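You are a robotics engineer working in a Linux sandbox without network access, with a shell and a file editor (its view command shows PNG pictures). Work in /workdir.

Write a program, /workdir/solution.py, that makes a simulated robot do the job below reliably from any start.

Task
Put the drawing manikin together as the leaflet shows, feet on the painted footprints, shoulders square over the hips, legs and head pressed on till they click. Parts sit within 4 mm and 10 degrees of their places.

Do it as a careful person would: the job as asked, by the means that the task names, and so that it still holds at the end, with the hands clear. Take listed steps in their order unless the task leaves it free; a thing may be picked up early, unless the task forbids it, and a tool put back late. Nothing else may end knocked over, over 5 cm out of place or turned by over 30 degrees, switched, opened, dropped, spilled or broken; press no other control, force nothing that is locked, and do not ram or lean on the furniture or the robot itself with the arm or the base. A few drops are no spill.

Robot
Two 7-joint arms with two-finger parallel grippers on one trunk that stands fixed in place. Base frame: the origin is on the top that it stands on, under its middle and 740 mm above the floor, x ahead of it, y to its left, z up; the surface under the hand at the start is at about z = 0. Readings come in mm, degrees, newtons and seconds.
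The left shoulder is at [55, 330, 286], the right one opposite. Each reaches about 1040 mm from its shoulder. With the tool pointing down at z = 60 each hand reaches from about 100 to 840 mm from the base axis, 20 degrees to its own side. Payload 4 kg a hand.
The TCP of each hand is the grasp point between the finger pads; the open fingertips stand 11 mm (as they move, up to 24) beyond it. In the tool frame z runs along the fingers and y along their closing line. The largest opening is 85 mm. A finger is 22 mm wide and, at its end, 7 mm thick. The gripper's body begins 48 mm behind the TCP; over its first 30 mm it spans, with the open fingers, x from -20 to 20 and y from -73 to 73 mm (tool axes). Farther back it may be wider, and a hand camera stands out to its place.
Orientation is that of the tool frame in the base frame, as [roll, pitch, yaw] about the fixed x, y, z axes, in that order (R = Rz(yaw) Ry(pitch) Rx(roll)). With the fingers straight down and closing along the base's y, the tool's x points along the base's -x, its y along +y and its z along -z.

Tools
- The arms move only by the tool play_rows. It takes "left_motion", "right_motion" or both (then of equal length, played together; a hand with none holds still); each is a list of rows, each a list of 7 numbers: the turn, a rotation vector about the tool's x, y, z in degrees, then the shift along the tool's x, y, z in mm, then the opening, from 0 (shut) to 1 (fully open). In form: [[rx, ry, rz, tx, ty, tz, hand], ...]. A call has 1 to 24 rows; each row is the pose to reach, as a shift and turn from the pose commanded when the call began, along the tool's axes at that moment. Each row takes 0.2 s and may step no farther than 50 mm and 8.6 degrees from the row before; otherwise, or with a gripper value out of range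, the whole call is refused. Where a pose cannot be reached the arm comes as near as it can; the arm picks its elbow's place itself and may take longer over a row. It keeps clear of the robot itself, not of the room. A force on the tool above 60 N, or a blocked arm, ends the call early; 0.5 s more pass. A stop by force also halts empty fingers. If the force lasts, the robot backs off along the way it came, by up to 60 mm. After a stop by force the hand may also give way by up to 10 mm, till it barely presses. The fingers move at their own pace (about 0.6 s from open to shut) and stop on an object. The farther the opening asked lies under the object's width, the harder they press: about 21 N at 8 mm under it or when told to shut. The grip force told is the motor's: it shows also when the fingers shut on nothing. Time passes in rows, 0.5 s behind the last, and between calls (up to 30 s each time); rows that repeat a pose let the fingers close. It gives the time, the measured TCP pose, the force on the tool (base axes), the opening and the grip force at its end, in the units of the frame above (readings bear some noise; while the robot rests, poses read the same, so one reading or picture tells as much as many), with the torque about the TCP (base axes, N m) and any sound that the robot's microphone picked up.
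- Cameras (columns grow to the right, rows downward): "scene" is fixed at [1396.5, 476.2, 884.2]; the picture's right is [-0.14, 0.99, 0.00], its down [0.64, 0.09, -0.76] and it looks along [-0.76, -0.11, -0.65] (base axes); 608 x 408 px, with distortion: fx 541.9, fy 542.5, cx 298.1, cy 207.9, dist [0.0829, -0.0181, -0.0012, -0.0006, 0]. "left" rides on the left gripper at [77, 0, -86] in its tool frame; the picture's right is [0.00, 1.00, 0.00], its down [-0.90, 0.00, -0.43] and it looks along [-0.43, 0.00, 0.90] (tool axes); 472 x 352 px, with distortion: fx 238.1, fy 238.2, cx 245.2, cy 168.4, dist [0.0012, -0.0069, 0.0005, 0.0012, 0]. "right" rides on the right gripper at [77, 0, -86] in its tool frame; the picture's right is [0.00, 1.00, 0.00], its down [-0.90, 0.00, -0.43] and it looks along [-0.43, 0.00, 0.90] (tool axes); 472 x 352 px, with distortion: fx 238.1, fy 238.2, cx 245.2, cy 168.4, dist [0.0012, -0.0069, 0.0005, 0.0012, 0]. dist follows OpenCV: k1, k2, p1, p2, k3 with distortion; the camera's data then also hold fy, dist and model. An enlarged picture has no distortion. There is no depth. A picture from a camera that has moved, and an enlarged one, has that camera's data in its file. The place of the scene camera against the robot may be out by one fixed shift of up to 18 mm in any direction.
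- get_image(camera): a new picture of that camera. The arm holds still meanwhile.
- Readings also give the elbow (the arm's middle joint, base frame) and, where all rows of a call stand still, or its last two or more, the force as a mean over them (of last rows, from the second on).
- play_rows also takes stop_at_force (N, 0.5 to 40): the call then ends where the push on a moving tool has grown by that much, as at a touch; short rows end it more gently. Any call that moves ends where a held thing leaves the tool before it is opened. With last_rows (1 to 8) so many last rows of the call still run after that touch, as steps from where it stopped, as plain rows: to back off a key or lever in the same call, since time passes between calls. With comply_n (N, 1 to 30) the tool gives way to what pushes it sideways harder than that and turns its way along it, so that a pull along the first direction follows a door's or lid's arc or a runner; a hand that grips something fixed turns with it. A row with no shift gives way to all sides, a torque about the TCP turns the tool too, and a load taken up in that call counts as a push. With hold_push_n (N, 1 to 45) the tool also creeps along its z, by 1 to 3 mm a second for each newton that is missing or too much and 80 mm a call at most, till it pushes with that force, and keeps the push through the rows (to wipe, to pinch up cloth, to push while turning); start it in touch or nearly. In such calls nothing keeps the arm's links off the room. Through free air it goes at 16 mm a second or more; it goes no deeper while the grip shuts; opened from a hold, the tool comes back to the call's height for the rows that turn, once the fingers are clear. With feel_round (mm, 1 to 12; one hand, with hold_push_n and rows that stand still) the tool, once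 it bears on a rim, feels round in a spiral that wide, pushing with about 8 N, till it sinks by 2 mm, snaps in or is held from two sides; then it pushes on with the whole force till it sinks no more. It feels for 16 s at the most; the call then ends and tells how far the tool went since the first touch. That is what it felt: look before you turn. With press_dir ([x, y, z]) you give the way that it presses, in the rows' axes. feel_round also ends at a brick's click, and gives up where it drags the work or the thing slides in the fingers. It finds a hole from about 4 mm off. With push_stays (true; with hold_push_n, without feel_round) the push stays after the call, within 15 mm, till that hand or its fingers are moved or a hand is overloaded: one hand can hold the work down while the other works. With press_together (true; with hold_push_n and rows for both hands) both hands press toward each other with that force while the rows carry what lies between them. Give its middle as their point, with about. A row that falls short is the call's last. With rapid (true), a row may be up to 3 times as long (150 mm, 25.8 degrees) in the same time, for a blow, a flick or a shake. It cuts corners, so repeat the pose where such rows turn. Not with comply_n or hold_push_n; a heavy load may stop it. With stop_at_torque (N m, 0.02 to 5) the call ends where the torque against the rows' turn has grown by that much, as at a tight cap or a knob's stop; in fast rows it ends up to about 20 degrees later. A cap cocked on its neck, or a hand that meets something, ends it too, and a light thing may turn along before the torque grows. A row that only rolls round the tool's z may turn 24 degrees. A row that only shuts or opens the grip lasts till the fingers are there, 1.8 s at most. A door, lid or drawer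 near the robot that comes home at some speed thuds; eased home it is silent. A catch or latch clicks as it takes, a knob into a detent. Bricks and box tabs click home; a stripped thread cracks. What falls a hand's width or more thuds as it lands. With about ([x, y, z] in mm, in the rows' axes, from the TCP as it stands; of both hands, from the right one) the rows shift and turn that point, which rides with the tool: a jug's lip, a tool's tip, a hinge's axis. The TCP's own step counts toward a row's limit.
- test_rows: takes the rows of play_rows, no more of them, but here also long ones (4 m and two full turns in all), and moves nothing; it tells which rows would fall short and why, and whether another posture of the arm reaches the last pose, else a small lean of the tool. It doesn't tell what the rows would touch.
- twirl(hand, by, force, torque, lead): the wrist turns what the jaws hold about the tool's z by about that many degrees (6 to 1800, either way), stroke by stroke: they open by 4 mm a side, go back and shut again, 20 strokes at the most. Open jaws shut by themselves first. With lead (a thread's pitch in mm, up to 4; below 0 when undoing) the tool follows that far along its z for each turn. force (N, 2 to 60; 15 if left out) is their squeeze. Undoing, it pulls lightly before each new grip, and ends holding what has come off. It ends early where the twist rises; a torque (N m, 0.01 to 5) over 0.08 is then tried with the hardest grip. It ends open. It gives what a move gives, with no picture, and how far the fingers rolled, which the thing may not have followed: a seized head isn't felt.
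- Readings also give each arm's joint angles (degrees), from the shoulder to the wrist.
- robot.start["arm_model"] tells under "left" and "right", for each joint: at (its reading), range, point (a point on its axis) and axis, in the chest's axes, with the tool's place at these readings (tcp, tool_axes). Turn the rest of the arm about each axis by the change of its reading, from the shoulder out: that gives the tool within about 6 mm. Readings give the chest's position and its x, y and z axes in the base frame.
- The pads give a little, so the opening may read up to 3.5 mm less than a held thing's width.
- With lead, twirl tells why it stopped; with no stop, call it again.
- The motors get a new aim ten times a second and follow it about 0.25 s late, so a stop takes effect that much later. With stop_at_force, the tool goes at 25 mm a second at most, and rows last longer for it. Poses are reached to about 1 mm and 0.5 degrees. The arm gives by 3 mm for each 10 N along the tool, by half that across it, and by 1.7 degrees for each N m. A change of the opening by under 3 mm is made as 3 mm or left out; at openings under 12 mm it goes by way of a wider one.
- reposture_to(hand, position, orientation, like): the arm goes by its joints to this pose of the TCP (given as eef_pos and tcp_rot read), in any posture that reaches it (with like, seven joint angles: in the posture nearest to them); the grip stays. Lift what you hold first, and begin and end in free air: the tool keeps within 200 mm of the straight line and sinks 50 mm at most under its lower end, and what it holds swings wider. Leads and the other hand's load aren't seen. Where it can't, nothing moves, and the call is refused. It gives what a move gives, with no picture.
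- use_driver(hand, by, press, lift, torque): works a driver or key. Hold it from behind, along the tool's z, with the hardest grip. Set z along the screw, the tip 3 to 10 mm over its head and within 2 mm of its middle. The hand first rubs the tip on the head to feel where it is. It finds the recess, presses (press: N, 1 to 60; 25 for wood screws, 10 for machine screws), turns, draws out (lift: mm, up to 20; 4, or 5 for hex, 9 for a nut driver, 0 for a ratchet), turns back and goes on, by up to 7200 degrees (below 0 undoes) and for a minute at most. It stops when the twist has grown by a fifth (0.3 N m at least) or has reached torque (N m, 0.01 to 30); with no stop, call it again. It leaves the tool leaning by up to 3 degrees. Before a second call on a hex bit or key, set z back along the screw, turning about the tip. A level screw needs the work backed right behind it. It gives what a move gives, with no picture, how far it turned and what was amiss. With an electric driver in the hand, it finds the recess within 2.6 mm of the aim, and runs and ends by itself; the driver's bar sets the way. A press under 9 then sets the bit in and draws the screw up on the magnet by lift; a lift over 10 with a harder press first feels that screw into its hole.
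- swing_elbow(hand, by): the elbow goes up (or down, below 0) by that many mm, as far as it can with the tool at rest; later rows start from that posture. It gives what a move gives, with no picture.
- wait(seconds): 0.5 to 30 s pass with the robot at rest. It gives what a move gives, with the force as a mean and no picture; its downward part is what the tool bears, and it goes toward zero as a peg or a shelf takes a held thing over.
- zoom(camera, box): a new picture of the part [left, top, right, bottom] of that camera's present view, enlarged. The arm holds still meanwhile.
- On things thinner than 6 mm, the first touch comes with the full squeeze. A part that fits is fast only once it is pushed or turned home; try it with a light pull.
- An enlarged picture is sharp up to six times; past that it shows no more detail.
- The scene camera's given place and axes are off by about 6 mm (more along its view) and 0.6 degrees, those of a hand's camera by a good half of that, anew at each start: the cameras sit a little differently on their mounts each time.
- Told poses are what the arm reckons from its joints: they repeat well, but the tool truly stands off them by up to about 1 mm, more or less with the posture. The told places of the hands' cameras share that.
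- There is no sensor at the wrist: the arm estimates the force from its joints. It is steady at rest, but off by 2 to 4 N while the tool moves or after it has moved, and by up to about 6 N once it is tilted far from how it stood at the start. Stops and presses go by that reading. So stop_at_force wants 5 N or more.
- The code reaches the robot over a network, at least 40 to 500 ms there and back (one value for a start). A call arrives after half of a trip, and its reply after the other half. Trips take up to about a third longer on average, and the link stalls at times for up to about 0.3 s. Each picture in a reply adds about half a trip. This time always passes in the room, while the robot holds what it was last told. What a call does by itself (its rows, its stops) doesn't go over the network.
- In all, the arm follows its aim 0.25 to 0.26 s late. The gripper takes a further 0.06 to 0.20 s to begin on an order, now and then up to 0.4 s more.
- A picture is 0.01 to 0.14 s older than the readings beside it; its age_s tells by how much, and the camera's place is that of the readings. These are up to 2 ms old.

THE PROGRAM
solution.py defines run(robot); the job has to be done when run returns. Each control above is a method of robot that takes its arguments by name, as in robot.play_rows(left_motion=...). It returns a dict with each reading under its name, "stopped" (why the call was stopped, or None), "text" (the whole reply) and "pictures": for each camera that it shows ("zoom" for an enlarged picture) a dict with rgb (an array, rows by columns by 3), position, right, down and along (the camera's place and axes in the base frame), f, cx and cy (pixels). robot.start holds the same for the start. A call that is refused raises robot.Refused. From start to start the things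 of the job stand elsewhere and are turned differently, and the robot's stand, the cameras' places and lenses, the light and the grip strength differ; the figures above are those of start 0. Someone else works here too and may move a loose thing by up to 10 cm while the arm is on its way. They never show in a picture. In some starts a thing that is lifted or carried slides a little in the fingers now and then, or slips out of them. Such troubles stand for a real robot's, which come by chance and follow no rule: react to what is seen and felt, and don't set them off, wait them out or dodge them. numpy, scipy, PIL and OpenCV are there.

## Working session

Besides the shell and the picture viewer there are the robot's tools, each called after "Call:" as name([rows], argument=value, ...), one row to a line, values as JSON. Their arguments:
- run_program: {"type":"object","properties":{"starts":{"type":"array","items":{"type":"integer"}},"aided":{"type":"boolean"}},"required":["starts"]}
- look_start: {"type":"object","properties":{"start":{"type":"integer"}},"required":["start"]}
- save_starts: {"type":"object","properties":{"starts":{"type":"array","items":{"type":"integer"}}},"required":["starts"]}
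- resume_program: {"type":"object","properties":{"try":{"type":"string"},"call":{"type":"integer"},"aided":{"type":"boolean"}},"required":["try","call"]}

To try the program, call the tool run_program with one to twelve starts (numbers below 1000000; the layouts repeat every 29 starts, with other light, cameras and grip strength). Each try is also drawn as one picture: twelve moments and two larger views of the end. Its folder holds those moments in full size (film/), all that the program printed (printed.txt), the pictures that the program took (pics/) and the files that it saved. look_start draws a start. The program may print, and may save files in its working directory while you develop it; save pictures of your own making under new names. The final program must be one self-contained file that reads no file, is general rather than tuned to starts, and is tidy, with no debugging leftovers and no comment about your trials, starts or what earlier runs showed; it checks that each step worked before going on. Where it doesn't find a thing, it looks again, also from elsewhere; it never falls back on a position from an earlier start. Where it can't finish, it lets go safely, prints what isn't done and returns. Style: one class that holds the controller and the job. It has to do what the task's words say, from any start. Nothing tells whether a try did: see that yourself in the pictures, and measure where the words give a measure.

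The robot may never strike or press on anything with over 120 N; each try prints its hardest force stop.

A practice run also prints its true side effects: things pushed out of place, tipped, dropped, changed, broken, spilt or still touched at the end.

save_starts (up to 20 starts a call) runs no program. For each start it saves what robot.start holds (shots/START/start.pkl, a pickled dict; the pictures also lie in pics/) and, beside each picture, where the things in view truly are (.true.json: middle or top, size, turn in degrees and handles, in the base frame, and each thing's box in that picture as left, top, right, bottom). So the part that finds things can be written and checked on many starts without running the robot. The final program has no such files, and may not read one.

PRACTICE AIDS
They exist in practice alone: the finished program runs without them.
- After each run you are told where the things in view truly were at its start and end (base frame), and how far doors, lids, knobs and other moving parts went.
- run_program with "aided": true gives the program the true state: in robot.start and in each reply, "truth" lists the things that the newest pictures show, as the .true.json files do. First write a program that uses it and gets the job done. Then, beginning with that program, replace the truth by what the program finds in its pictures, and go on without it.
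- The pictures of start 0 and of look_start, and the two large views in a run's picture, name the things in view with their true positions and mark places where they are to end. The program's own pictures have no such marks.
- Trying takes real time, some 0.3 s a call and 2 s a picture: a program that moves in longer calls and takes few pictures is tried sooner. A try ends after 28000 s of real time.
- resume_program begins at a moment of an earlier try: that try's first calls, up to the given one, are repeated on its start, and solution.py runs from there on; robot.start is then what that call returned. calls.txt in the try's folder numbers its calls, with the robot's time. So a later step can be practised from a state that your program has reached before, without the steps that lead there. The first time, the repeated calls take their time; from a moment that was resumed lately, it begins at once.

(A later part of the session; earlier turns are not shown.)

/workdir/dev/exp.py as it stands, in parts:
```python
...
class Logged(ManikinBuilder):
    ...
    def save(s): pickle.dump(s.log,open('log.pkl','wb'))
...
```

Call:
run_program(starts=[319,320,321,322,323,324,325,326,327,328,329,330], aided=false)

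```text
start 319: the program ran to its end; ended at 883 s after 336 calls; force stops 0; side effects: none; picture: runs/046_start319/film.png
truly, at the start (base frame, mm): manikin hips middle [221.0, 255.0, 41.0], turned -79.0 degrees; waist ball middle [529.0, 277.0, 20.0], turned -59.0 degrees; manikin chest middle [315.0, 286.0, 47.0], turned 38.0 degrees; manikin arm middle [549.0, 539.0, 81.0], turned -135.0 degrees; manikin arm middle [592.0, 583.0, 81.0], turned 45.0 degrees; manikin neck middle [485.0, 489.0, 16.0], turned 166.0 degrees; manikin leg middle [278.0, 351.0, 80.0], turned -88.0 degrees; manikin leg middle [274.0, 184.0, 80.0], turned 55.0 degrees; manikin head middle [774.0, 497.0, 28.0], turned 158.0 degrees; leaflet middle [272.0, 595.0, 133.0], turned 41.0 degrees
truly, at the end (base frame, mm): manikin hips middle [430.0, 349.0, 189.0], turned -135.0 degrees; waist ball middle [430.0, 349.0, 198.0], turned -77.0 degrees; manikin chest middle [430.0, 349.0, 244.0], turned 45.0 degrees; manikin arm middle [408.0, 328.0, 204.0], turned -135.0 degrees; manikin arm middle [452.0, 371.0, 204.0], turned 45.0 degrees; manikin neck middle [430.0, 349.0, 264.0], turned 145.0 degrees; manikin leg middle [426.0, 332.0, 100.0], turned 45.0 degrees; manikin leg middle [446.0, 352.0, 100.0], turned 43.0 degrees; manikin head middle [430.0, 349.0, 288.0], turned -126.0 degrees; weighted plinth middle [429.0, 349.0, 26.0], turned 45.0 degrees; manikin work board middle [450.0, 328.0, 68.0], turned 45.0 degrees
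Trying again: the fingers missed the ball.
Trying again: the ball is not where it was.
Trying again: the head is not where it was.
The manikin is put together.

start 320: the program ran to its end; ended at 905 s after 362 calls; force stops 0; side effects: none; picture: runs/046_start320/film.png
truly, at the start (base frame, mm): manikin hips middle [694.0, -409.0, 41.0], turned -14.0 degrees; waist ball middle [630.0, -341.0, 20.0], turned -165.0 degrees; manikin chest middle [322.0, -31.0, 47.0], turned -68.0 degrees; manikin arm middle [168.0, -158.0, 81.0], turned -45.0 degrees; manikin arm middle [125.0, -115.0, 81.0], turned 135.0 degrees; manikin neck middle [462.0, -111.0, 7.0], turned -49.0 degrees; manikin leg middle [488.0, -256.0, 80.0], turned 56.0 degrees; manikin leg middle [569.0, -470.0, 80.0], turned 24.0 degrees; manikin head middle [282.0, -226.0, 28.0], turned 34.0 degrees; leaflet middle [241.0, -538.0, 133.0], turned 137.0 degrees; weighted plinth middle [359.0, -278.0, 26.0], turned 135.0 degrees; manikin work board middle [380.0, -257.0, 68.0], turned 135.0 degrees
truly, at the end (base frame, mm): manikin hips middle [359.0, -278.0, 189.0], turned -45.0 degrees; waist ball middle [359.0, -278.0, 198.0], turned -97.0 degrees; manikin chest middle [359.0, -278.0, 244.0], turned -45.0 degrees; manikin arm middle [338.0, -256.0, 204.0], turned 135.0 degrees; manikin arm middle [381.0, -300.0, 204.0], turned -45.0 degrees; manikin neck middle [359.0, -278.0, 264.0], turned 123.0 degrees; manikin leg middle [375.0, -281.0, 100.0], turned 136.0 degrees; manikin leg middle [356.0, -261.0, 100.0], turned 136.0 degrees; manikin head middle [359.0, -278.0, 288.0], turned -33.0 degrees; weighted plinth middle [359.0, -278.0, 26.0], turned 135.0 degrees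; manikin work board middle [380.0, -257.0, 68.0], turned 135.0 degrees
Trying again: the ball has left the fingers.
Trying again: the chest has left the fingers.
Trying again: the arm finds no way there.
The manikin is put together.

start 321: the program ran to its end; ended at 909 s after 355 calls; force stops 0; side effects: none; picture: runs/046_start321/film.png
truly, at the start (base frame, mm): manikin hips middle [253.0, 123.0, 41.0], turned 67.0 degrees; waist ball middle [413.0, 212.0, 20.0], turned -159.0 degrees; manikin chest middle [492.0, 198.0, 47.0], turned 101.0 degrees; manikin arm middle [549.0, 539.0, 81.0], turned -135.0 degrees; manikin arm middle [592.0, 583.0, 81.0], turned 45.0 degrees; manikin neck middle [522.0, 627.0, 6.0], turned 40.0 degrees; manikin leg middle [313.0, 231.0, 80.0], turned -32.0 degrees; manikin leg middle [11.0, 135.0, 20.0], turned 113.0 degrees; manikin head middle [617.0, 530.0, 28.0], turned -91.0 degrees; weighted plinth middle [429.0, 349.0, 26.0], turned 45.0 degrees; manikin work board middle [450.0, 327.0, 68.0], turned 45.0 degrees; leaflet middle [257.0, 566.0, 133.0], turned 41.0 degrees
truly, at the end (base frame, mm): manikin hips middle [430.0, 349.0, 189.0], turned 45.0 degrees; waist ball middle [430.0, 349.0, 198.0], turned -119.0 degrees; manikin chest middle [430.0, 349.0, 244.0], turned 45.0 degrees; manikin arm middle [408.0, 327.0, 204.0], turned -135.0 degrees; manikin arm middle [452.0, 371.0, 204.0], turned 45.0 degrees; manikin neck middle [430.0, 349.0, 264.0], turned -59.0 degrees; manikin leg middle [446.0, 352.0, 100.0], turned 45.0 degrees; manikin leg middle [426.0, 332.0, 100.0], turned 45.0 degrees; manikin head middle [430.0, 349.0, 288.0], turned -72.0 degrees; weighted plinth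 middle [429.0, 349.0, 26.0], turned 45.0 degrees; manikin work board middle [450.0, 327.0, 68.0], turned 45.0 degrees
The manikin is put together.

start 322: the program ran to its end; ended at 1005 s after 363 calls; force stops 0; side effects: none; picture: runs/046_start322/film.png
truly, at the start (base frame, mm): manikin hips middle [300.0, 103.0, 41.0], turned 89.0 degrees; waist ball middle [150.0, 25.0, 10.0], turned 99.0 degrees; manikin chest middle [442.0, 499.0, 47.0], turned 5.0 degrees; manikin arm middle [549.0, 539.0, 81.0], turned -135.0 degrees; manikin arm middle [592.0, 583.0, 81.0], turned 45.0 degrees; manikin neck middle [632.0, 644.0, 16.0], turned -125.0 degrees; manikin leg middle [437.0, 108.0, 80.0], turned -9.0 degrees; manikin leg middle [222.0, 292.0, 80.0], turned -67.0 degrees; manikin head middle [795.0, 502.0, 28.0], turned 128.0 degrees; weighted plinth middle [429.0, 349.0, 26.0], turned 45.0 degrees; manikin work board middle [450.0, 327.0, 68.0], turned 45.0 degrees; leaflet middle [264.0, 591.0, 133.0], turned 54.0 degrees
truly, at the end (base frame, mm): manikin hips middle [429.0, 349.0, 189.0], turned 45.0 degrees; waist ball middle [430.0, 349.0, 198.0], turned 81.0 degrees; manikin chest middle [430.0, 349.0, 244.0], turned -135.0 degrees; manikin arm middle [408.0, 327.0, 204.0], turned -135.0 degrees; manikin arm middle [452.0, 370.0, 204.0], turned 45.0 degrees; manikin neck middle [430.0, 349.0, 264.0], turned 155.0 degrees; manikin leg middle [426.0, 332.0, 100.0], turned 45.0 degrees; manikin leg middle [446.0, 352.0, 100.0], turned 45.0 degrees; manikin head middle [430.0, 349.0, 288.0], turned 117.0 degrees; weighted plinth middle [429.0, 349.0, 26.0], turned 45.0 degrees; manikin work board middle [450.0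, 328.0, 68.0], turned 45.0 degrees
Trying again: the fingers missed the ball.
Trying again: the ball is not where it was.
Trying again: the hand can't get at the ball.
Trying again: the arm finds no way there.
The manikin is put together.

start 323: the program ran to its end; ended at 3710 s after 1413 calls; force stops 0; side effects: none; picture: runs/046_start323/film.png
truly, at the start (base frame, mm): manikin hips middle [416.0, -437.0, 41.0], turned -85.0 degrees; waist ball middle [487.0, -156.0, 20.0], turned 92.0 degrees; manikin chest middle [564.0, -410.0, 47.0], turned 132.0 degrees; manikin arm middle [168.0, -158.0, 81.0], turned -45.0 degrees; manikin arm middle [125.0, -115.0, 81.0], turned 135.0 degrees; manikin neck middle [23.0, -129.0, 6.0], turned -90.0 degrees; manikin leg middle [558.0, -254.0, 80.0], turned 164.0 degrees; manikin leg middle [586.0, -537.0, 80.0], turned 126.0 degrees; manikin head middle [395.0, -41.0, 18.0], turned -84.0 degrees; leaflet middle [262.0, -553.0, 133.0], turned 128.0 degrees; weighted plinth middle [359.0, -278.0, 26.0], turned 135.0 degrees; manikin work board middle [380.0, -257.0, 68.0], turned 135.0 degrees
truly, at the end (base frame, mm): manikin hips middle [358.0, -278.0, 189.0], turned -45.0 degrees; waist ball middle [359.0, -278.0, 198.0], turned 69.0 degrees; manikin chest middle [359.0, -278.0, 244.0], turned -45.0 degrees; manikin arm middle [380.0, -300.0, 204.0], turned -45.0 degrees; manikin arm middle [337.0, -256.0, 204.0], turned 135.0 degrees; manikin neck middle [358.0, -278.0, 264.0], turned 168.0 degrees; manikin leg middle [355.0, -261.0, 100.0], turned 136.0 degrees; manikin leg middle [375.0, -281.0, 100.0], turned 135.0 degrees; manikin head middle [359.0, -278.0, 289.0], turned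 -105.0 degrees; weighted plinth middle [358.0, -278.0, 26.0], turned 135.0 degrees; manikin work board middle [380.0, -257.0, 68.0], turned 135.0 degrees
Trying again: the leg has left the fingers.
Trying again: the arm finds no way there.
Trying again: the leg is not where it was.
Trying again: the leg is not where it was.
Trying again: the leg is not where it was.
Trying again: the leg is not where it was.
Trying again: the leg is not where it was.
Trying again: the arm has left the fingers.
Trying again: the arm has left the fingers.
Trying again: the arm has not stayed on its seat.
The manikin is put together.

start 324: the program ran to its end; ended at 682 s after 305 calls; force stops 0; side effects: none; picture: runs/046_start324/film.png
truly, at the start (base frame, mm): manikin hips middle [735.0, -576.0, 41.0], turned 137.0 degrees; waist ball middle [486.0, -544.0, 20.0], turned 101.0 degrees; manikin chest middle [456.0, -146.0, 47.0], turned 55.0 degrees; manikin arm middle [239.0, -229.0, 81.0], turned -45.0 degrees; manikin arm middle [195.0, -185.0, 81.0], turned 135.0 degrees; manikin neck middle [328.0, -296.0, 16.0], turned 46.0 degrees; manikin leg middle [481.0, -443.0, 80.0], turned -4.0 degrees; manikin leg middle [580.0, -501.0, 80.0], turned 169.0 degrees; manikin head middle [236.0, -324.0, 28.0], turned -44.0 degrees; leaflet middle [308.0, -604.0, 133.0], turned 140.0 degrees; weighted plinth middle [429.0, -348.0, 26.0], turned 135.0 degrees; manikin work board middle [451.0, -327.0, 68.0], turned 135.0 degrees
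truly, at the end (base frame, mm): manikin hips middle [430.0, -349.0, 189.0], turned -44.0 degrees; waist ball middle [430.0, -349.0, 198.0], turned 134.0 degrees; manikin chest middle [430.0, -349.0, 244.0], turned -44.0 degrees; manikin arm middle [452.0, -370.0, 204.0], turned -44.0 degrees; manikin arm middle [408.0, -327.0, 204.0], turned 136.0 degrees; manikin neck middle [430.0, -349.0, 264.0], turned 98.0 degrees; manikin leg middle [426.0, -332.0, 100.0], turned 136.0 degrees; manikin leg middle [446.0, -351.0, 100.0], turned 137.0 degrees; manikin head middle [430.0, -349.0, 288.0], turned 38.0 degrees; manikin work board middle [451.0, -327.0, 68.0], turned 135.0 degrees; weighted plinth middle [429.0, -348.0, 26.0], turned 135.0 degrees
Trying again: the fingers missed the ball.
Trying again: the ball is not where it was.
The manikin is put together.

start 325: the program ran to its end; ended at 668 s after 267 calls; force stops 0; side effects: none; picture: runs/046_start325/film.png
truly, at the start (base frame, mm): manikin hips middle [387.0, -447.0, 41.0], turned -19.0 degrees; waist ball middle [721.0, -327.0, 10.0], turned -12.0 degrees; manikin chest middle [521.0, -484.0, 47.0], turned -122.0 degrees; manikin arm middle [239.0, -229.0, 81.0], turned -45.0 degrees; manikin arm middle [195.0, -185.0, 81.0], turned 135.0 degrees; manikin neck middle [287.0, -344.0, 16.0], turned -85.0 degrees; manikin leg middle [462.0, -527.0, 80.0], turned 13.0 degrees; manikin leg middle [594.0, -448.0, 80.0], turned -168.0 degrees; manikin head middle [289.0, -196.0, 28.0], turned -169.0 degrees; leaflet middle [305.0, -612.0, 133.0], turned 138.0 degrees; weighted plinth middle [429.0, -348.0, 26.0], turned 135.0 degrees; manikin work board middle [451.0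, -327.0, 68.0], turned 135.0 degrees
truly, at the end (base frame, mm): manikin hips middle [429.0, -348.0, 189.0], turned -45.0 degrees; waist ball middle [429.0, -348.0, 198.0], turned -52.0 degrees; manikin chest middle [429.0, -348.0, 244.0], turned -45.0 degrees; manikin arm middle [451.0, -370.0, 204.0], turned -45.0 degrees; manikin arm middle [408.0, -326.0, 204.0], turned 135.0 degrees; manikin neck middle [429.0, -348.0, 264.0], turned -40.0 degrees; manikin leg middle [426.0, -332.0, 100.0], turned 135.0 degrees; manikin leg middle [446.0, -351.0, 100.0], turned 136.0 degrees; manikin head middle [429.0, -348.0, 288.0], turned -129.0 degrees; manikin work board middle [451.0, -327.0, 68.0], turned 135.0 degrees; weighted plinth middle [429.0, -348.0, 26.0], turned 135.0 degrees
The manikin is put together.

start 326: the program ran to its end; ended at 674 s after 253 calls; force stops 0; side effects: none; picture: runs/046_start326/film.png
truly, at the start (base frame, mm): manikin hips middle [264.0, -5.0, 41.0], turned 126.0 degrees; waist ball middle [585.0, 373.0, 20.0], turned 87.0 degrees; manikin chest middle [334.0, 267.0, 47.0], turned 158.0 degrees; manikin arm middle [549.0, 539.0, 81.0], turned -135.0 degrees; manikin arm middle [592.0, 583.0, 81.0], turned 45.0 degrees; manikin neck middle [515.0, 236.0, 16.0], turned -165.0 degrees; manikin leg middle [183.0, 116.0, 80.0], turned -130.0 degrees; manikin leg middle [440.0, 137.0, 80.0], turned -71.0 degrees; manikin head middle [474.0, 533.0, 28.0], turned 179.0 degrees; weighted plinth middle [429.0, 349.0, 26.0], turned 45.0 degrees; manikin work board middle [450.0, 327.0, 68.0], turned 45.0 degrees; leaflet middle [333.0, 609.0, 133.0], turned 47.0 degrees
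truly, at the end (base frame, mm): manikin hips middle [429.0, 349.0, 189.0], turned -135.0 degrees; waist ball middle [430.0, 349.0, 198.0], turned 128.0 degrees; manikin chest middle [430.0, 349.0, 244.0], turned -136.0 degrees; manikin arm middle [408.0, 328.0, 204.0], turned -136.0 degrees; manikin arm middle [452.0, 370.0, 204.0], turned 44.0 degrees; manikin neck middle [430.0, 349.0, 264.0], turned -147.0 degrees; manikin leg middle [446.0, 352.0, 100.0], turned 45.0 degrees; manikin leg middle [426.0, 332.0, 100.0], turned 45.0 degrees; manikin head middle [429.0, 349.0, 288.0], turned 89.0 degrees; leaflet middle [333.0, 609.0, 133.0], turned 47.0 degrees; weighted plinth middle [429.0, 349.0, 26.0], turned 45.0 degrees; manikin work board middle [450.0, 327.0, 68.0], turned 45.0 degrees
Trying again: the arm finds no way there.
The manikin is put together.

start 327: the program ran to its end; ended at 624 s after 256 calls; force stops 0; side effects: none; picture: runs/046_start327/film.png
truly, at the start (base frame, mm): manikin hips middle [586.0, -663.0, 41.0], turned 22.0 degrees; waist ball middle [641.0, -287.0, 13.0], turned -89.0 degrees; manikin chest middle [317.0, -86.0, 47.0], turned 83.0 degrees; manikin arm middle [239.0, -229.0, 81.0], turned -45.0 degrees; manikin arm middle [195.0, -185.0, 81.0], turned 135.0 degrees; manikin neck middle [492.0, -103.0, 7.0], turned -56.0 degrees; manikin leg middle [574.0, -318.0, 80.0], turned 130.0 degrees; manikin leg middle [476.0, -439.0, 80.0], turned 150.0 degrees; manikin head middle [328.0, -286.0, 28.0], turned 23.0 degrees; weighted plinth middle [429.0, -349.0, 26.0], turned 135.0 degrees; manikin work board middle [450.0, -327.0, 68.0], turned 135.0 degrees; leaflet middle [246.0, -576.0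, 133.0], turned 138.0 degrees
truly, at the end (base frame, mm): manikin hips middle [430.0, -349.0, 189.0], turned 135.0 degrees; waist ball middle [430.0, -349.0, 198.0], turned -142.0 degrees; manikin chest middle [430.0, -349.0, 244.0], turned 135.0 degrees; manikin arm middle [451.0, -371.0, 204.0], turned -45.0 degrees; manikin arm middle [408.0, -327.0, 204.0], turned 135.0 degrees; manikin neck middle [430.0, -349.0, 264.0], turned 85.0 degrees; manikin leg middle [426.0, -332.0, 100.0], turned 135.0 degrees; manikin leg middle [446.0, -352.0, 100.0], turned 134.0 degrees; manikin head middle [430.0, -349.0, 288.0], turned 2.0 degrees; manikin work board middle [450.0, -327.0, 68.0], turned 135.0 degrees; weighted plinth middle [429.0, -349.0, 26.0], turned 135.0 degrees
The manikin is put together.

start 328: the program ran to its end; ended at 811 s after 288 calls; force stops 0; side effects: none; picture: runs/046_start328/film.png
truly, at the start (base frame, mm): manikin hips middle [718.0, -396.0, 41.0], turned 9.0 degrees; waist ball middle [547.0, -451.0, 20.0], turned -4.0 degrees; manikin chest middle [351.0, -113.0, 47.0], turned -7.0 degrees; manikin arm middle [239.0, -229.0, 81.0], turned -45.0 degrees; manikin arm middle [195.0, -185.0, 81.0], turned 135.0 degrees; manikin neck middle [569.0, -330.0, 16.0], turned -137.0 degrees; manikin leg middle [625.0, -328.0, 80.0], turned 124.0 degrees; manikin leg middle [592.0, -529.0, 80.0], turned 146.0 degrees; manikin head middle [98.0, -179.0, 28.0], turned 29.0 degrees; weighted plinth middle [429.0, -349.0, 26.0], turned 135.0 degrees; manikin work board middle [450.0, -327.0, 68.0], turned 135.0 degrees; leaflet middle [311.0, -612.0, 133.0], turned 130.0 degrees
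truly, at the end (base frame, mm): manikin hips middle [430.0, -348.0, 189.0], turned -45.0 degrees; waist ball middle [430.0, -348.0, 198.0], turned 40.0 degrees; manikin chest middle [430.0, -348.0, 244.0], turned -45.0 degrees; manikin arm middle [452.0, -370.0, 204.0], turned -45.0 degrees; manikin arm middle [408.0, -327.0, 204.0], turned 135.0 degrees; manikin neck middle [430.0, -348.0, 264.0], turned -120.0 degrees; manikin leg middle [446.0, -351.0, 100.0], turned 136.0 degrees; manikin leg middle [427.0, -332.0, 100.0], turned 134.0 degrees; manikin head middle [430.0, -349.0, 288.0], turned 134.0 degrees; leaflet middle [311.0, -612.0, 133.0], turned 130.0 degrees; weighted plinth middle [429.0, -348.0, 26.0], turned 135.0 degrees; manikin work board middle [450.0, -327.0, 68.0], turned 135.0 degrees
Trying again: the neck can't be brought to its place.
Trying again: the arm finds no way there.
Trying again: the arm finds no way there.
The manikin is put together.

start 329: the program ran to its end; ended at 1112 s after 437 calls; force stops 0; side effects: none; picture: runs/046_start329/film.png
truly, at the start (base frame, mm): manikin hips middle [755.0, -462.0, 41.0], turned -169.0 degrees; waist ball middle [560.0, -480.0, 20.0], turned -110.0 degrees; manikin chest middle [507.0, -114.0, 17.0], turned -16.0 degrees; manikin arm middle [239.0, -229.0, 81.0], turned -45.0 degrees; manikin arm middle [195.0, -185.0, 81.0], turned 135.0 degrees; manikin neck middle [270.0, -299.0, 16.0], turned 159.0 degrees; manikin leg middle [807.0, -639.0, 10.0], turned 133.0 degrees; manikin leg middle [758.0, -671.0, 10.0], turned -50.0 degrees; manikin head middle [339.0, 13.0, 18.0], turned -44.0 degrees; weighted plinth middle [429.0, -348.0, 26.0], turned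 135.0 degrees; manikin work board middle [451.0, -327.0, 68.0], turned 135.0 degrees; leaflet middle [312.0, -610.0, 133.0], turned 142.0 degrees
truly, at the end (base frame, mm): manikin hips middle [430.0, -349.0, 189.0], turned 135.0 degrees; waist ball middle [430.0, -349.0, 198.0], turned -61.0 degrees; manikin chest middle [430.0, -349.0, 244.0], turned 134.0 degrees; manikin arm middle [451.0, -371.0, 204.0], turned -46.0 degrees; manikin arm middle [409.0, -327.0, 204.0], turned 134.0 degrees; manikin neck middle [430.0, -349.0, 264.0], turned -156.0 degrees; manikin leg middle [446.0, -351.0, 100.0], turned 135.0 degrees; manikin leg middle [427.0, -332.0, 100.0], turned 133.0 degrees; manikin head middle [430.0, -349.0, 288.0], turned -31.0 degrees; manikin work board middle [451.0, -327.0, 68.0], turned 135.0 degrees; weighted plinth middle [430.0, -349.0, 26.0], turned 135.0 degrees
Trying again: the seat of the leg is not where it was.
Trying again: the seat of the leg is not where it was.
Trying again: the seat of the leg is not where it was.
Trying again: the leg is not where it was.
Trying again: the seat of the leg is not where it was.
Trying again: the seat of the leg is not where it was.
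Trying again: the seat of the leg is not where it was.
Trying again: the arm finds no way there.
The manikin is put together.

start 330: the program ran to its end; ended at 835 s after 327 calls; force stops 0; side effects: none; picture: runs/046_start330/film.png
truly, at the start (base frame, mm): manikin hips middle [663.0, -383.0, 41.0], turned 128.0 degrees; waist ball middle [705.0, -680.0, 10.0], turned -148.0 degrees; manikin chest middle [436.0, -151.0, 47.0], turned -60.0 degrees; manikin arm middle [239.0, -229.0, 81.0], turned -45.0 degrees; manikin arm middle [195.0, -185.0, 81.0], turned 135.0 degrees; manikin neck middle [501.0, -226.0, 16.0], turned -158.0 degrees; manikin leg middle [595.0, -347.0, 80.0], turned -102.0 degrees; manikin leg middle [792.0, -652.0, 20.0], turned -135.0 degrees; manikin head middle [284.0, -272.0, 28.0], turned -71.0 degrees; leaflet middle [275.0, -550.0, 133.0], turned 134.0 degrees; weighted plinth middle [429.0, -349.0, 26.0], turned 135.0 degrees; manikin work board middle [450.0, -327.0, 68.0], turned 135.0 degrees
truly, at the end (base frame, mm): manikin hips middle [429.0, -349.0, 189.0], turned 134.0 degrees; waist ball middle [430.0, -349.0, 198.0], turned 164.0 degrees; manikin chest middle [430.0, -349.0, 244.0], turned -46.0 degrees; manikin arm middle [451.0, -371.0, 204.0], turned -46.0 degrees; manikin arm middle [408.0, -327.0, 204.0], turned 134.0 degrees; manikin neck middle [430.0, -349.0, 264.0], turned -178.0 degrees; manikin leg middle [446.0, -352.0, 100.0], turned 135.0 degrees; manikin leg middle [426.0, -332.0, 100.0], turned 135.0 degrees; manikin head middle [430.0, -349.0, 288.0], turned -30.0 degrees; manikin work board middle [450.0, -327.0, 68.0], turned 135.0 degrees; weighted plinth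 middle [429.0, -348.0, 26.0], turned 135.0 degrees
Trying again: the arm finds no way there.
Trying again: the arm finds no way there.
Trying again: the ball is not where it was.
The manikin is put together.
```

```bash
cd /workdir; for k in 319 320 321 322 323 324 325 326 327 328 329 330; do echo $k $(grep -ci "snap\|click" runs/046_start$k/calls.txt) $(grep -ci "thud" runs/046_start$k/calls.txt); done; ls runs/046_start323; tail -25 runs/046_start323/calls.txt | cut -c1-200
```

```text
319 0 0
320 0 0
321 0 0
322 0 0
323 0 0
324 0 0
325 0 0
326 0 0
327 0 0
328 0 0
329 0 0
330 0 0
calls.txt
film
film.png
pics
printed.txt
solution.py
1388 3645.7 s zoom
1389 3646.3 s zoom
1390 3647.1 s zoom
1391 3648.0 s zoom
1392 3652.1 s play_rows
1393 3652.4 s zoom
1394 3657.4 s play_rows
1395 3658.6 s play_rows
1396 3663.5 s play_rows
1397 3673.3 s play_rows
1398 3675.8 s reposture_to
1399 3678.0 s reposture_to
1400 3679.2 s play_rows
1401 3679.6 s zoom
1402 3680.2 s zoom
1403 3682.2 s play_rows
1404 3682.5 s zoom
1405 3683.2 s zoom
1406 3688.4 s play_rows
1407 3690.3 s play_rows
1408 3702.3 s play_rows
1409 3703.6 s play_rows
1410 3705.2 s play_rows
1411 3705.5 s zoom
1412 3709.7 s play_rows
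```

View /workdir/runs/046_start323/film.png

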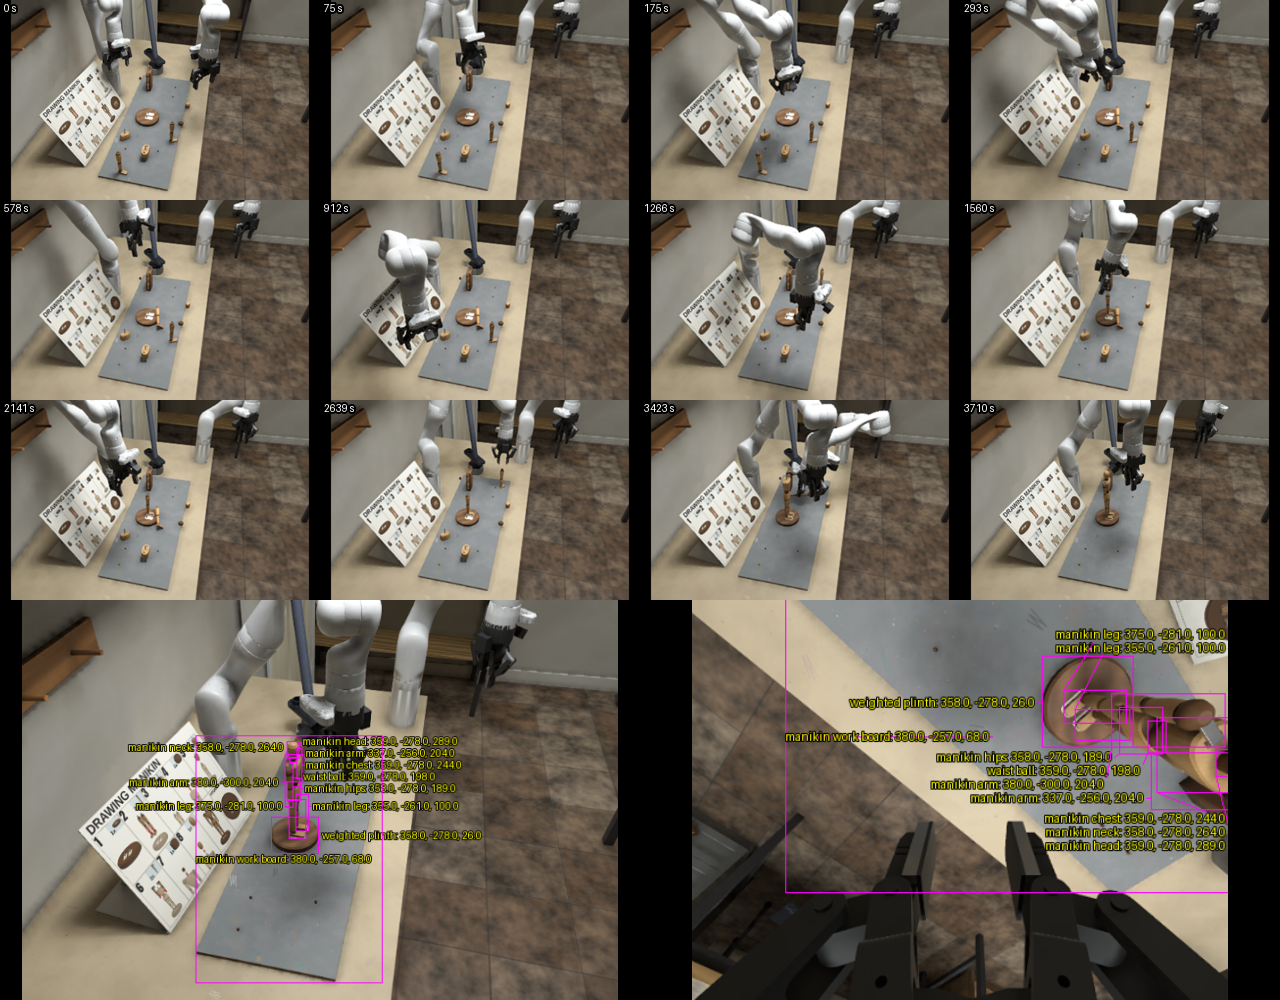

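```bash
cd /workdir; grep -n "clicks" src/30_motion.py; grep -h "feel_round" runs/0[34]*/detail.txt | grep -o "\['.*" | sed 's/\[[-0-9., ]*\]//g; s/[-0-9.]\+/N/g' | sort | uniq -c | sort -rn | head -12 | cut -c1-420; echo; grep -h "feel_round" runs/0[234]*/detail.txt | grep -i "snap\|click" | cut -c1-520 | head -6; grep -h "heard: snap" runs/04*/detail.txt | grep -o "hold_push_n': [0-9]*" | sort | uniq -c; ls runs/046_start323/pics | tail -4
```

```text
26:        self.clicks = self.reaches = self.surprises = 0
39:        self.clicks += any("heard" in line and "snap" in line for line in reply.get("text", "").splitlines())
      9 ['the right tool went since the first touch: ', 'stopped in row N (right hand): it sank and bears again, or is held from two sides; the commanded pose is now the measured one']
      7 ['the right tool went since the first touch: ']
      3 ['the left tool went since the first touch: ']
      1 ['the right tool went since the first touch: ', 'the right upper arm leant on something, up to N N', 'hardest press of base, trunk or arm so far: N N', 'stops so far: N', 'stopped in row N (right hand): the arm was blocked (upper arm on something outside); the commanded pose is now the measured one']
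      1 ['the left tool went since the first touch: ', 'stopped in row N (left hand): it sank and bears again, or is held from two sides; the commanded pose is now the measured one']

     39 hold_push_n': 22
      1 hold_push_n': 26
      1 hold_push_n': 32
987_zoom.json
987_zoom.png
988_zoom.json
988_zoom.png
```

```bash
cd /workdir; for k in 324 321; do echo $k; tail -9 runs/046_start$k/calls.txt | tr '\n' ';'; echo; done; grep -h -B3 "heard: snap" runs/04[0-5]*/detail.txt | grep -A3 -B0 "stop_at_force': 7" | awk '{print}' | grep -E " (2[89][0-9]|30[0-9])\.[0-9]\] q" | cut -c1-150 | head -8; cat runs/046_start323/printed.txt | tail -5; python3 - <<'EOF'
from PIL import Image
import glob,re
def last(k,n):
    fs=sorted(glob.glob(f'/workdir/runs/046_start{k}/pics/*_zoom.png'),key=lambda f:int(re.findall(r'(\d+)_zoom',f)[0]));return fs[-n:]
fs=last(323,3)+last(324,1)+last(320,1)+last(327,1);print(fs)
S=Image.new('RGB',(1410,704))
for i,f in enumerate(fs):
    im=Image.open(f).convert('RGB');im.thumbnail((470,352));S.paste(im,(i%3*470,i//3*352))
S.save('/tmp/a.png')
EOF
```

```text
324
297 665.5 s zoom;298 665.7 s zoom;299 670.5 s play_rows;300 672.5 s play_rows;301 674.1 s play_rows;302 675.7 s play_rows;303 677.1 s play_rows;304 677.1 s zoom;305 682.1 s play_rows;
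321
345 889.6 s zoom;346 893.3 s zoom;347 897.7 s play_rows;348 899.9 s play_rows;349 901.7 s play_rows;350 903.4 s play_rows;351 905.1 s play_rows;352 905.4 s zoom;353 908.7 s play_rows;
 854.8 play r 8 {'stop_at_force': 7} [ 359.3 -276.7  307.8] q [-98 -25 -77 105 -25  82  25] F [-0.2  0.2  1.3] w 26.9 35.1 ["stopped in row 8 (right h
 856.6 play r 5 {'hold_push_n': 22} [ 360.8 -277.7  301.9] q [-99 -25 -78 106 -25  80  26] F [-3.5 -0.6 20.1] w 26.9 35.2 ['heard: snap']
 591.5 play r 8 {'stop_at_force': 7} [ 429.3 -347.9  303.6] q [-128  -29  -92   96  -30   84  -51] F [-1.3 -1.9  0.2] w 26.2 27.4 ["stopped in row 8 (
 593.1 play r 5 {'hold_push_n': 22} [ 430.  -348.2  297.8] q [-128  -30  -92   97  -30   83  -50] F [-2.5 -1.5 20.8] w 26.2 28.6 ['heard: snap']
1002.1 play r 8 {'stop_at_force': 7} [ 430.2 -348.4  303.5] q [-148  -14 -131   96  -11   75   79] F [-0.6 -0.3  1.2] w 26.8 28.1 ["stopped in row 8 (
1003.8 play r 5 {'hold_push_n': 22} [ 430.9 -348.9  295.4] q [-147  -14 -130   97  -12   74   79] F [-0.6  0.8 15.7] w 26.8 27.8 ['heard: snap']
 708.7 play r 5 {'hold_push_n': 22} [ 432.4 -349.6  307.5] q [-132  -24 -102   94  -24   81 -148] F [-0.5  5.1 18.6] w 26.9 30.3 ['heard: snap']
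 855.0 play r 9 {'stop_at_force': 7} [ 431.7 -354.4  306.7] q [119 -44 134  85 -19  96 122] F [1.8 1.5 1.5] w 26.5 33.9 ["stopped in row 8 (right hand
Trying again: the leg is not where it was.
Trying again: the arm has left the fingers.
Trying again: the arm has left the fingers.
Trying again: the arm has not stayed on its seat.
The manikin is put together.
['/workdir/runs/046_start323/pics/1479_zoom.png', '/workdir/runs/046_start323/pics/1480_zoom.png', '/workdir/runs/046_start323/pics/1486_zoom.png', '/workdir/runs/046_start324/pics/345_zoom.png', '/workdir/runs/046_start320/pics/409_zoom.png', '/workdir/runs/046_start327/pics/297_zoom.png']
```

View /tmp/a.png

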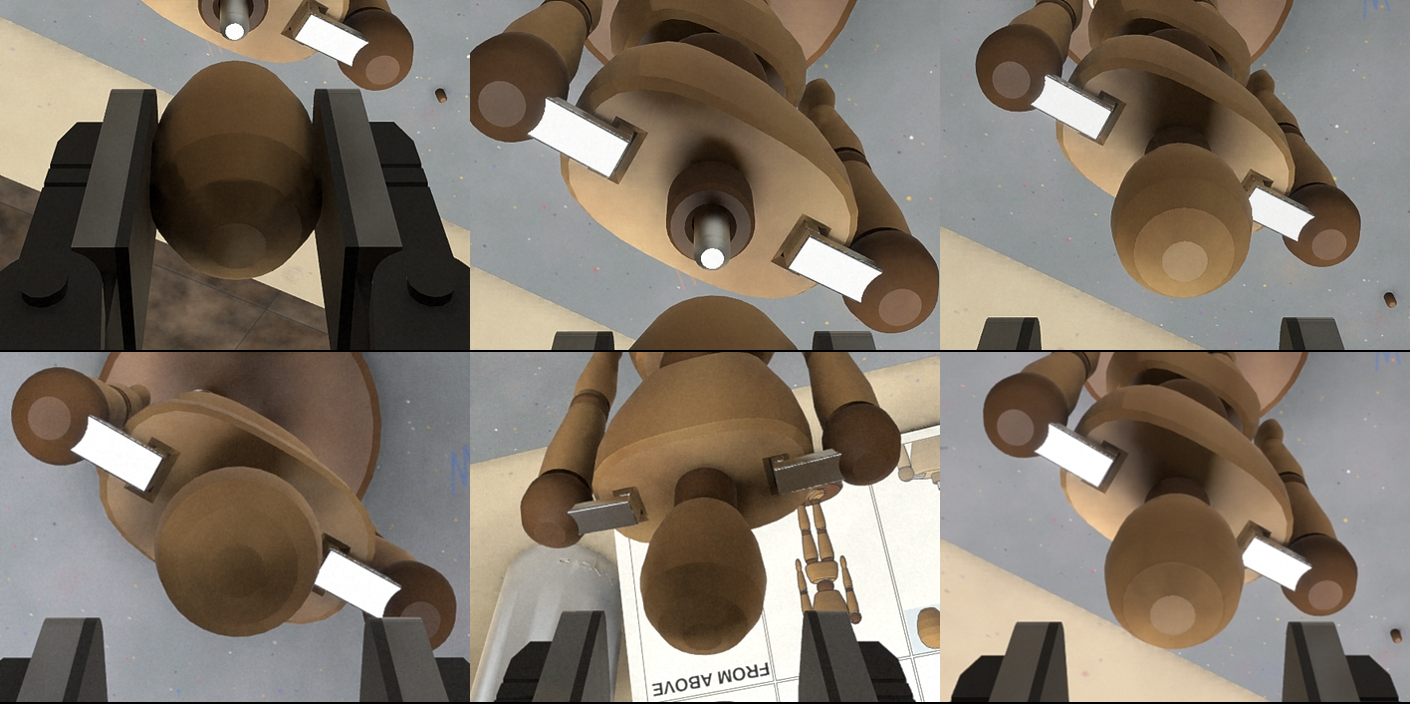

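```bash
cd /workdir; cmp solution.py runs/046_start330/solution.py && echo identical; grep -n "^import\|^from\|^class\|^def run" solution.py; grep -n "print(" solution.py | cut -c1-150
```

```text
identical
2:from functools import cache
3:from itertools import product
4:from types import SimpleNamespace
6:import cv2
7:import numpy as np
8:from scipy.optimize import linprog
9:from scipy.sparse import csr_matrix
10:from scipy.sparse.csgraph import dijkstra
11:from scipy.spatial import ConvexHull, KDTree
12:from scipy.spatial.distance import cdist
13:from scipy.spatial.transform import Rotation
1023:class ManikinBuilder:
2502:def run(robot):
2343:                print(f"The {thing.kind} doesn't show clearly on its seat, but it went on and lies nowhere else.")
2474:                print(f"Trying again: {trouble}.")
2494:            print(f"Not done: the {askew[0]} has locked askew." if askew else "The manikin is put together.")
2497:            print(f"Giving up: {trouble}. Not done: {', '.join(undone)}.")
```

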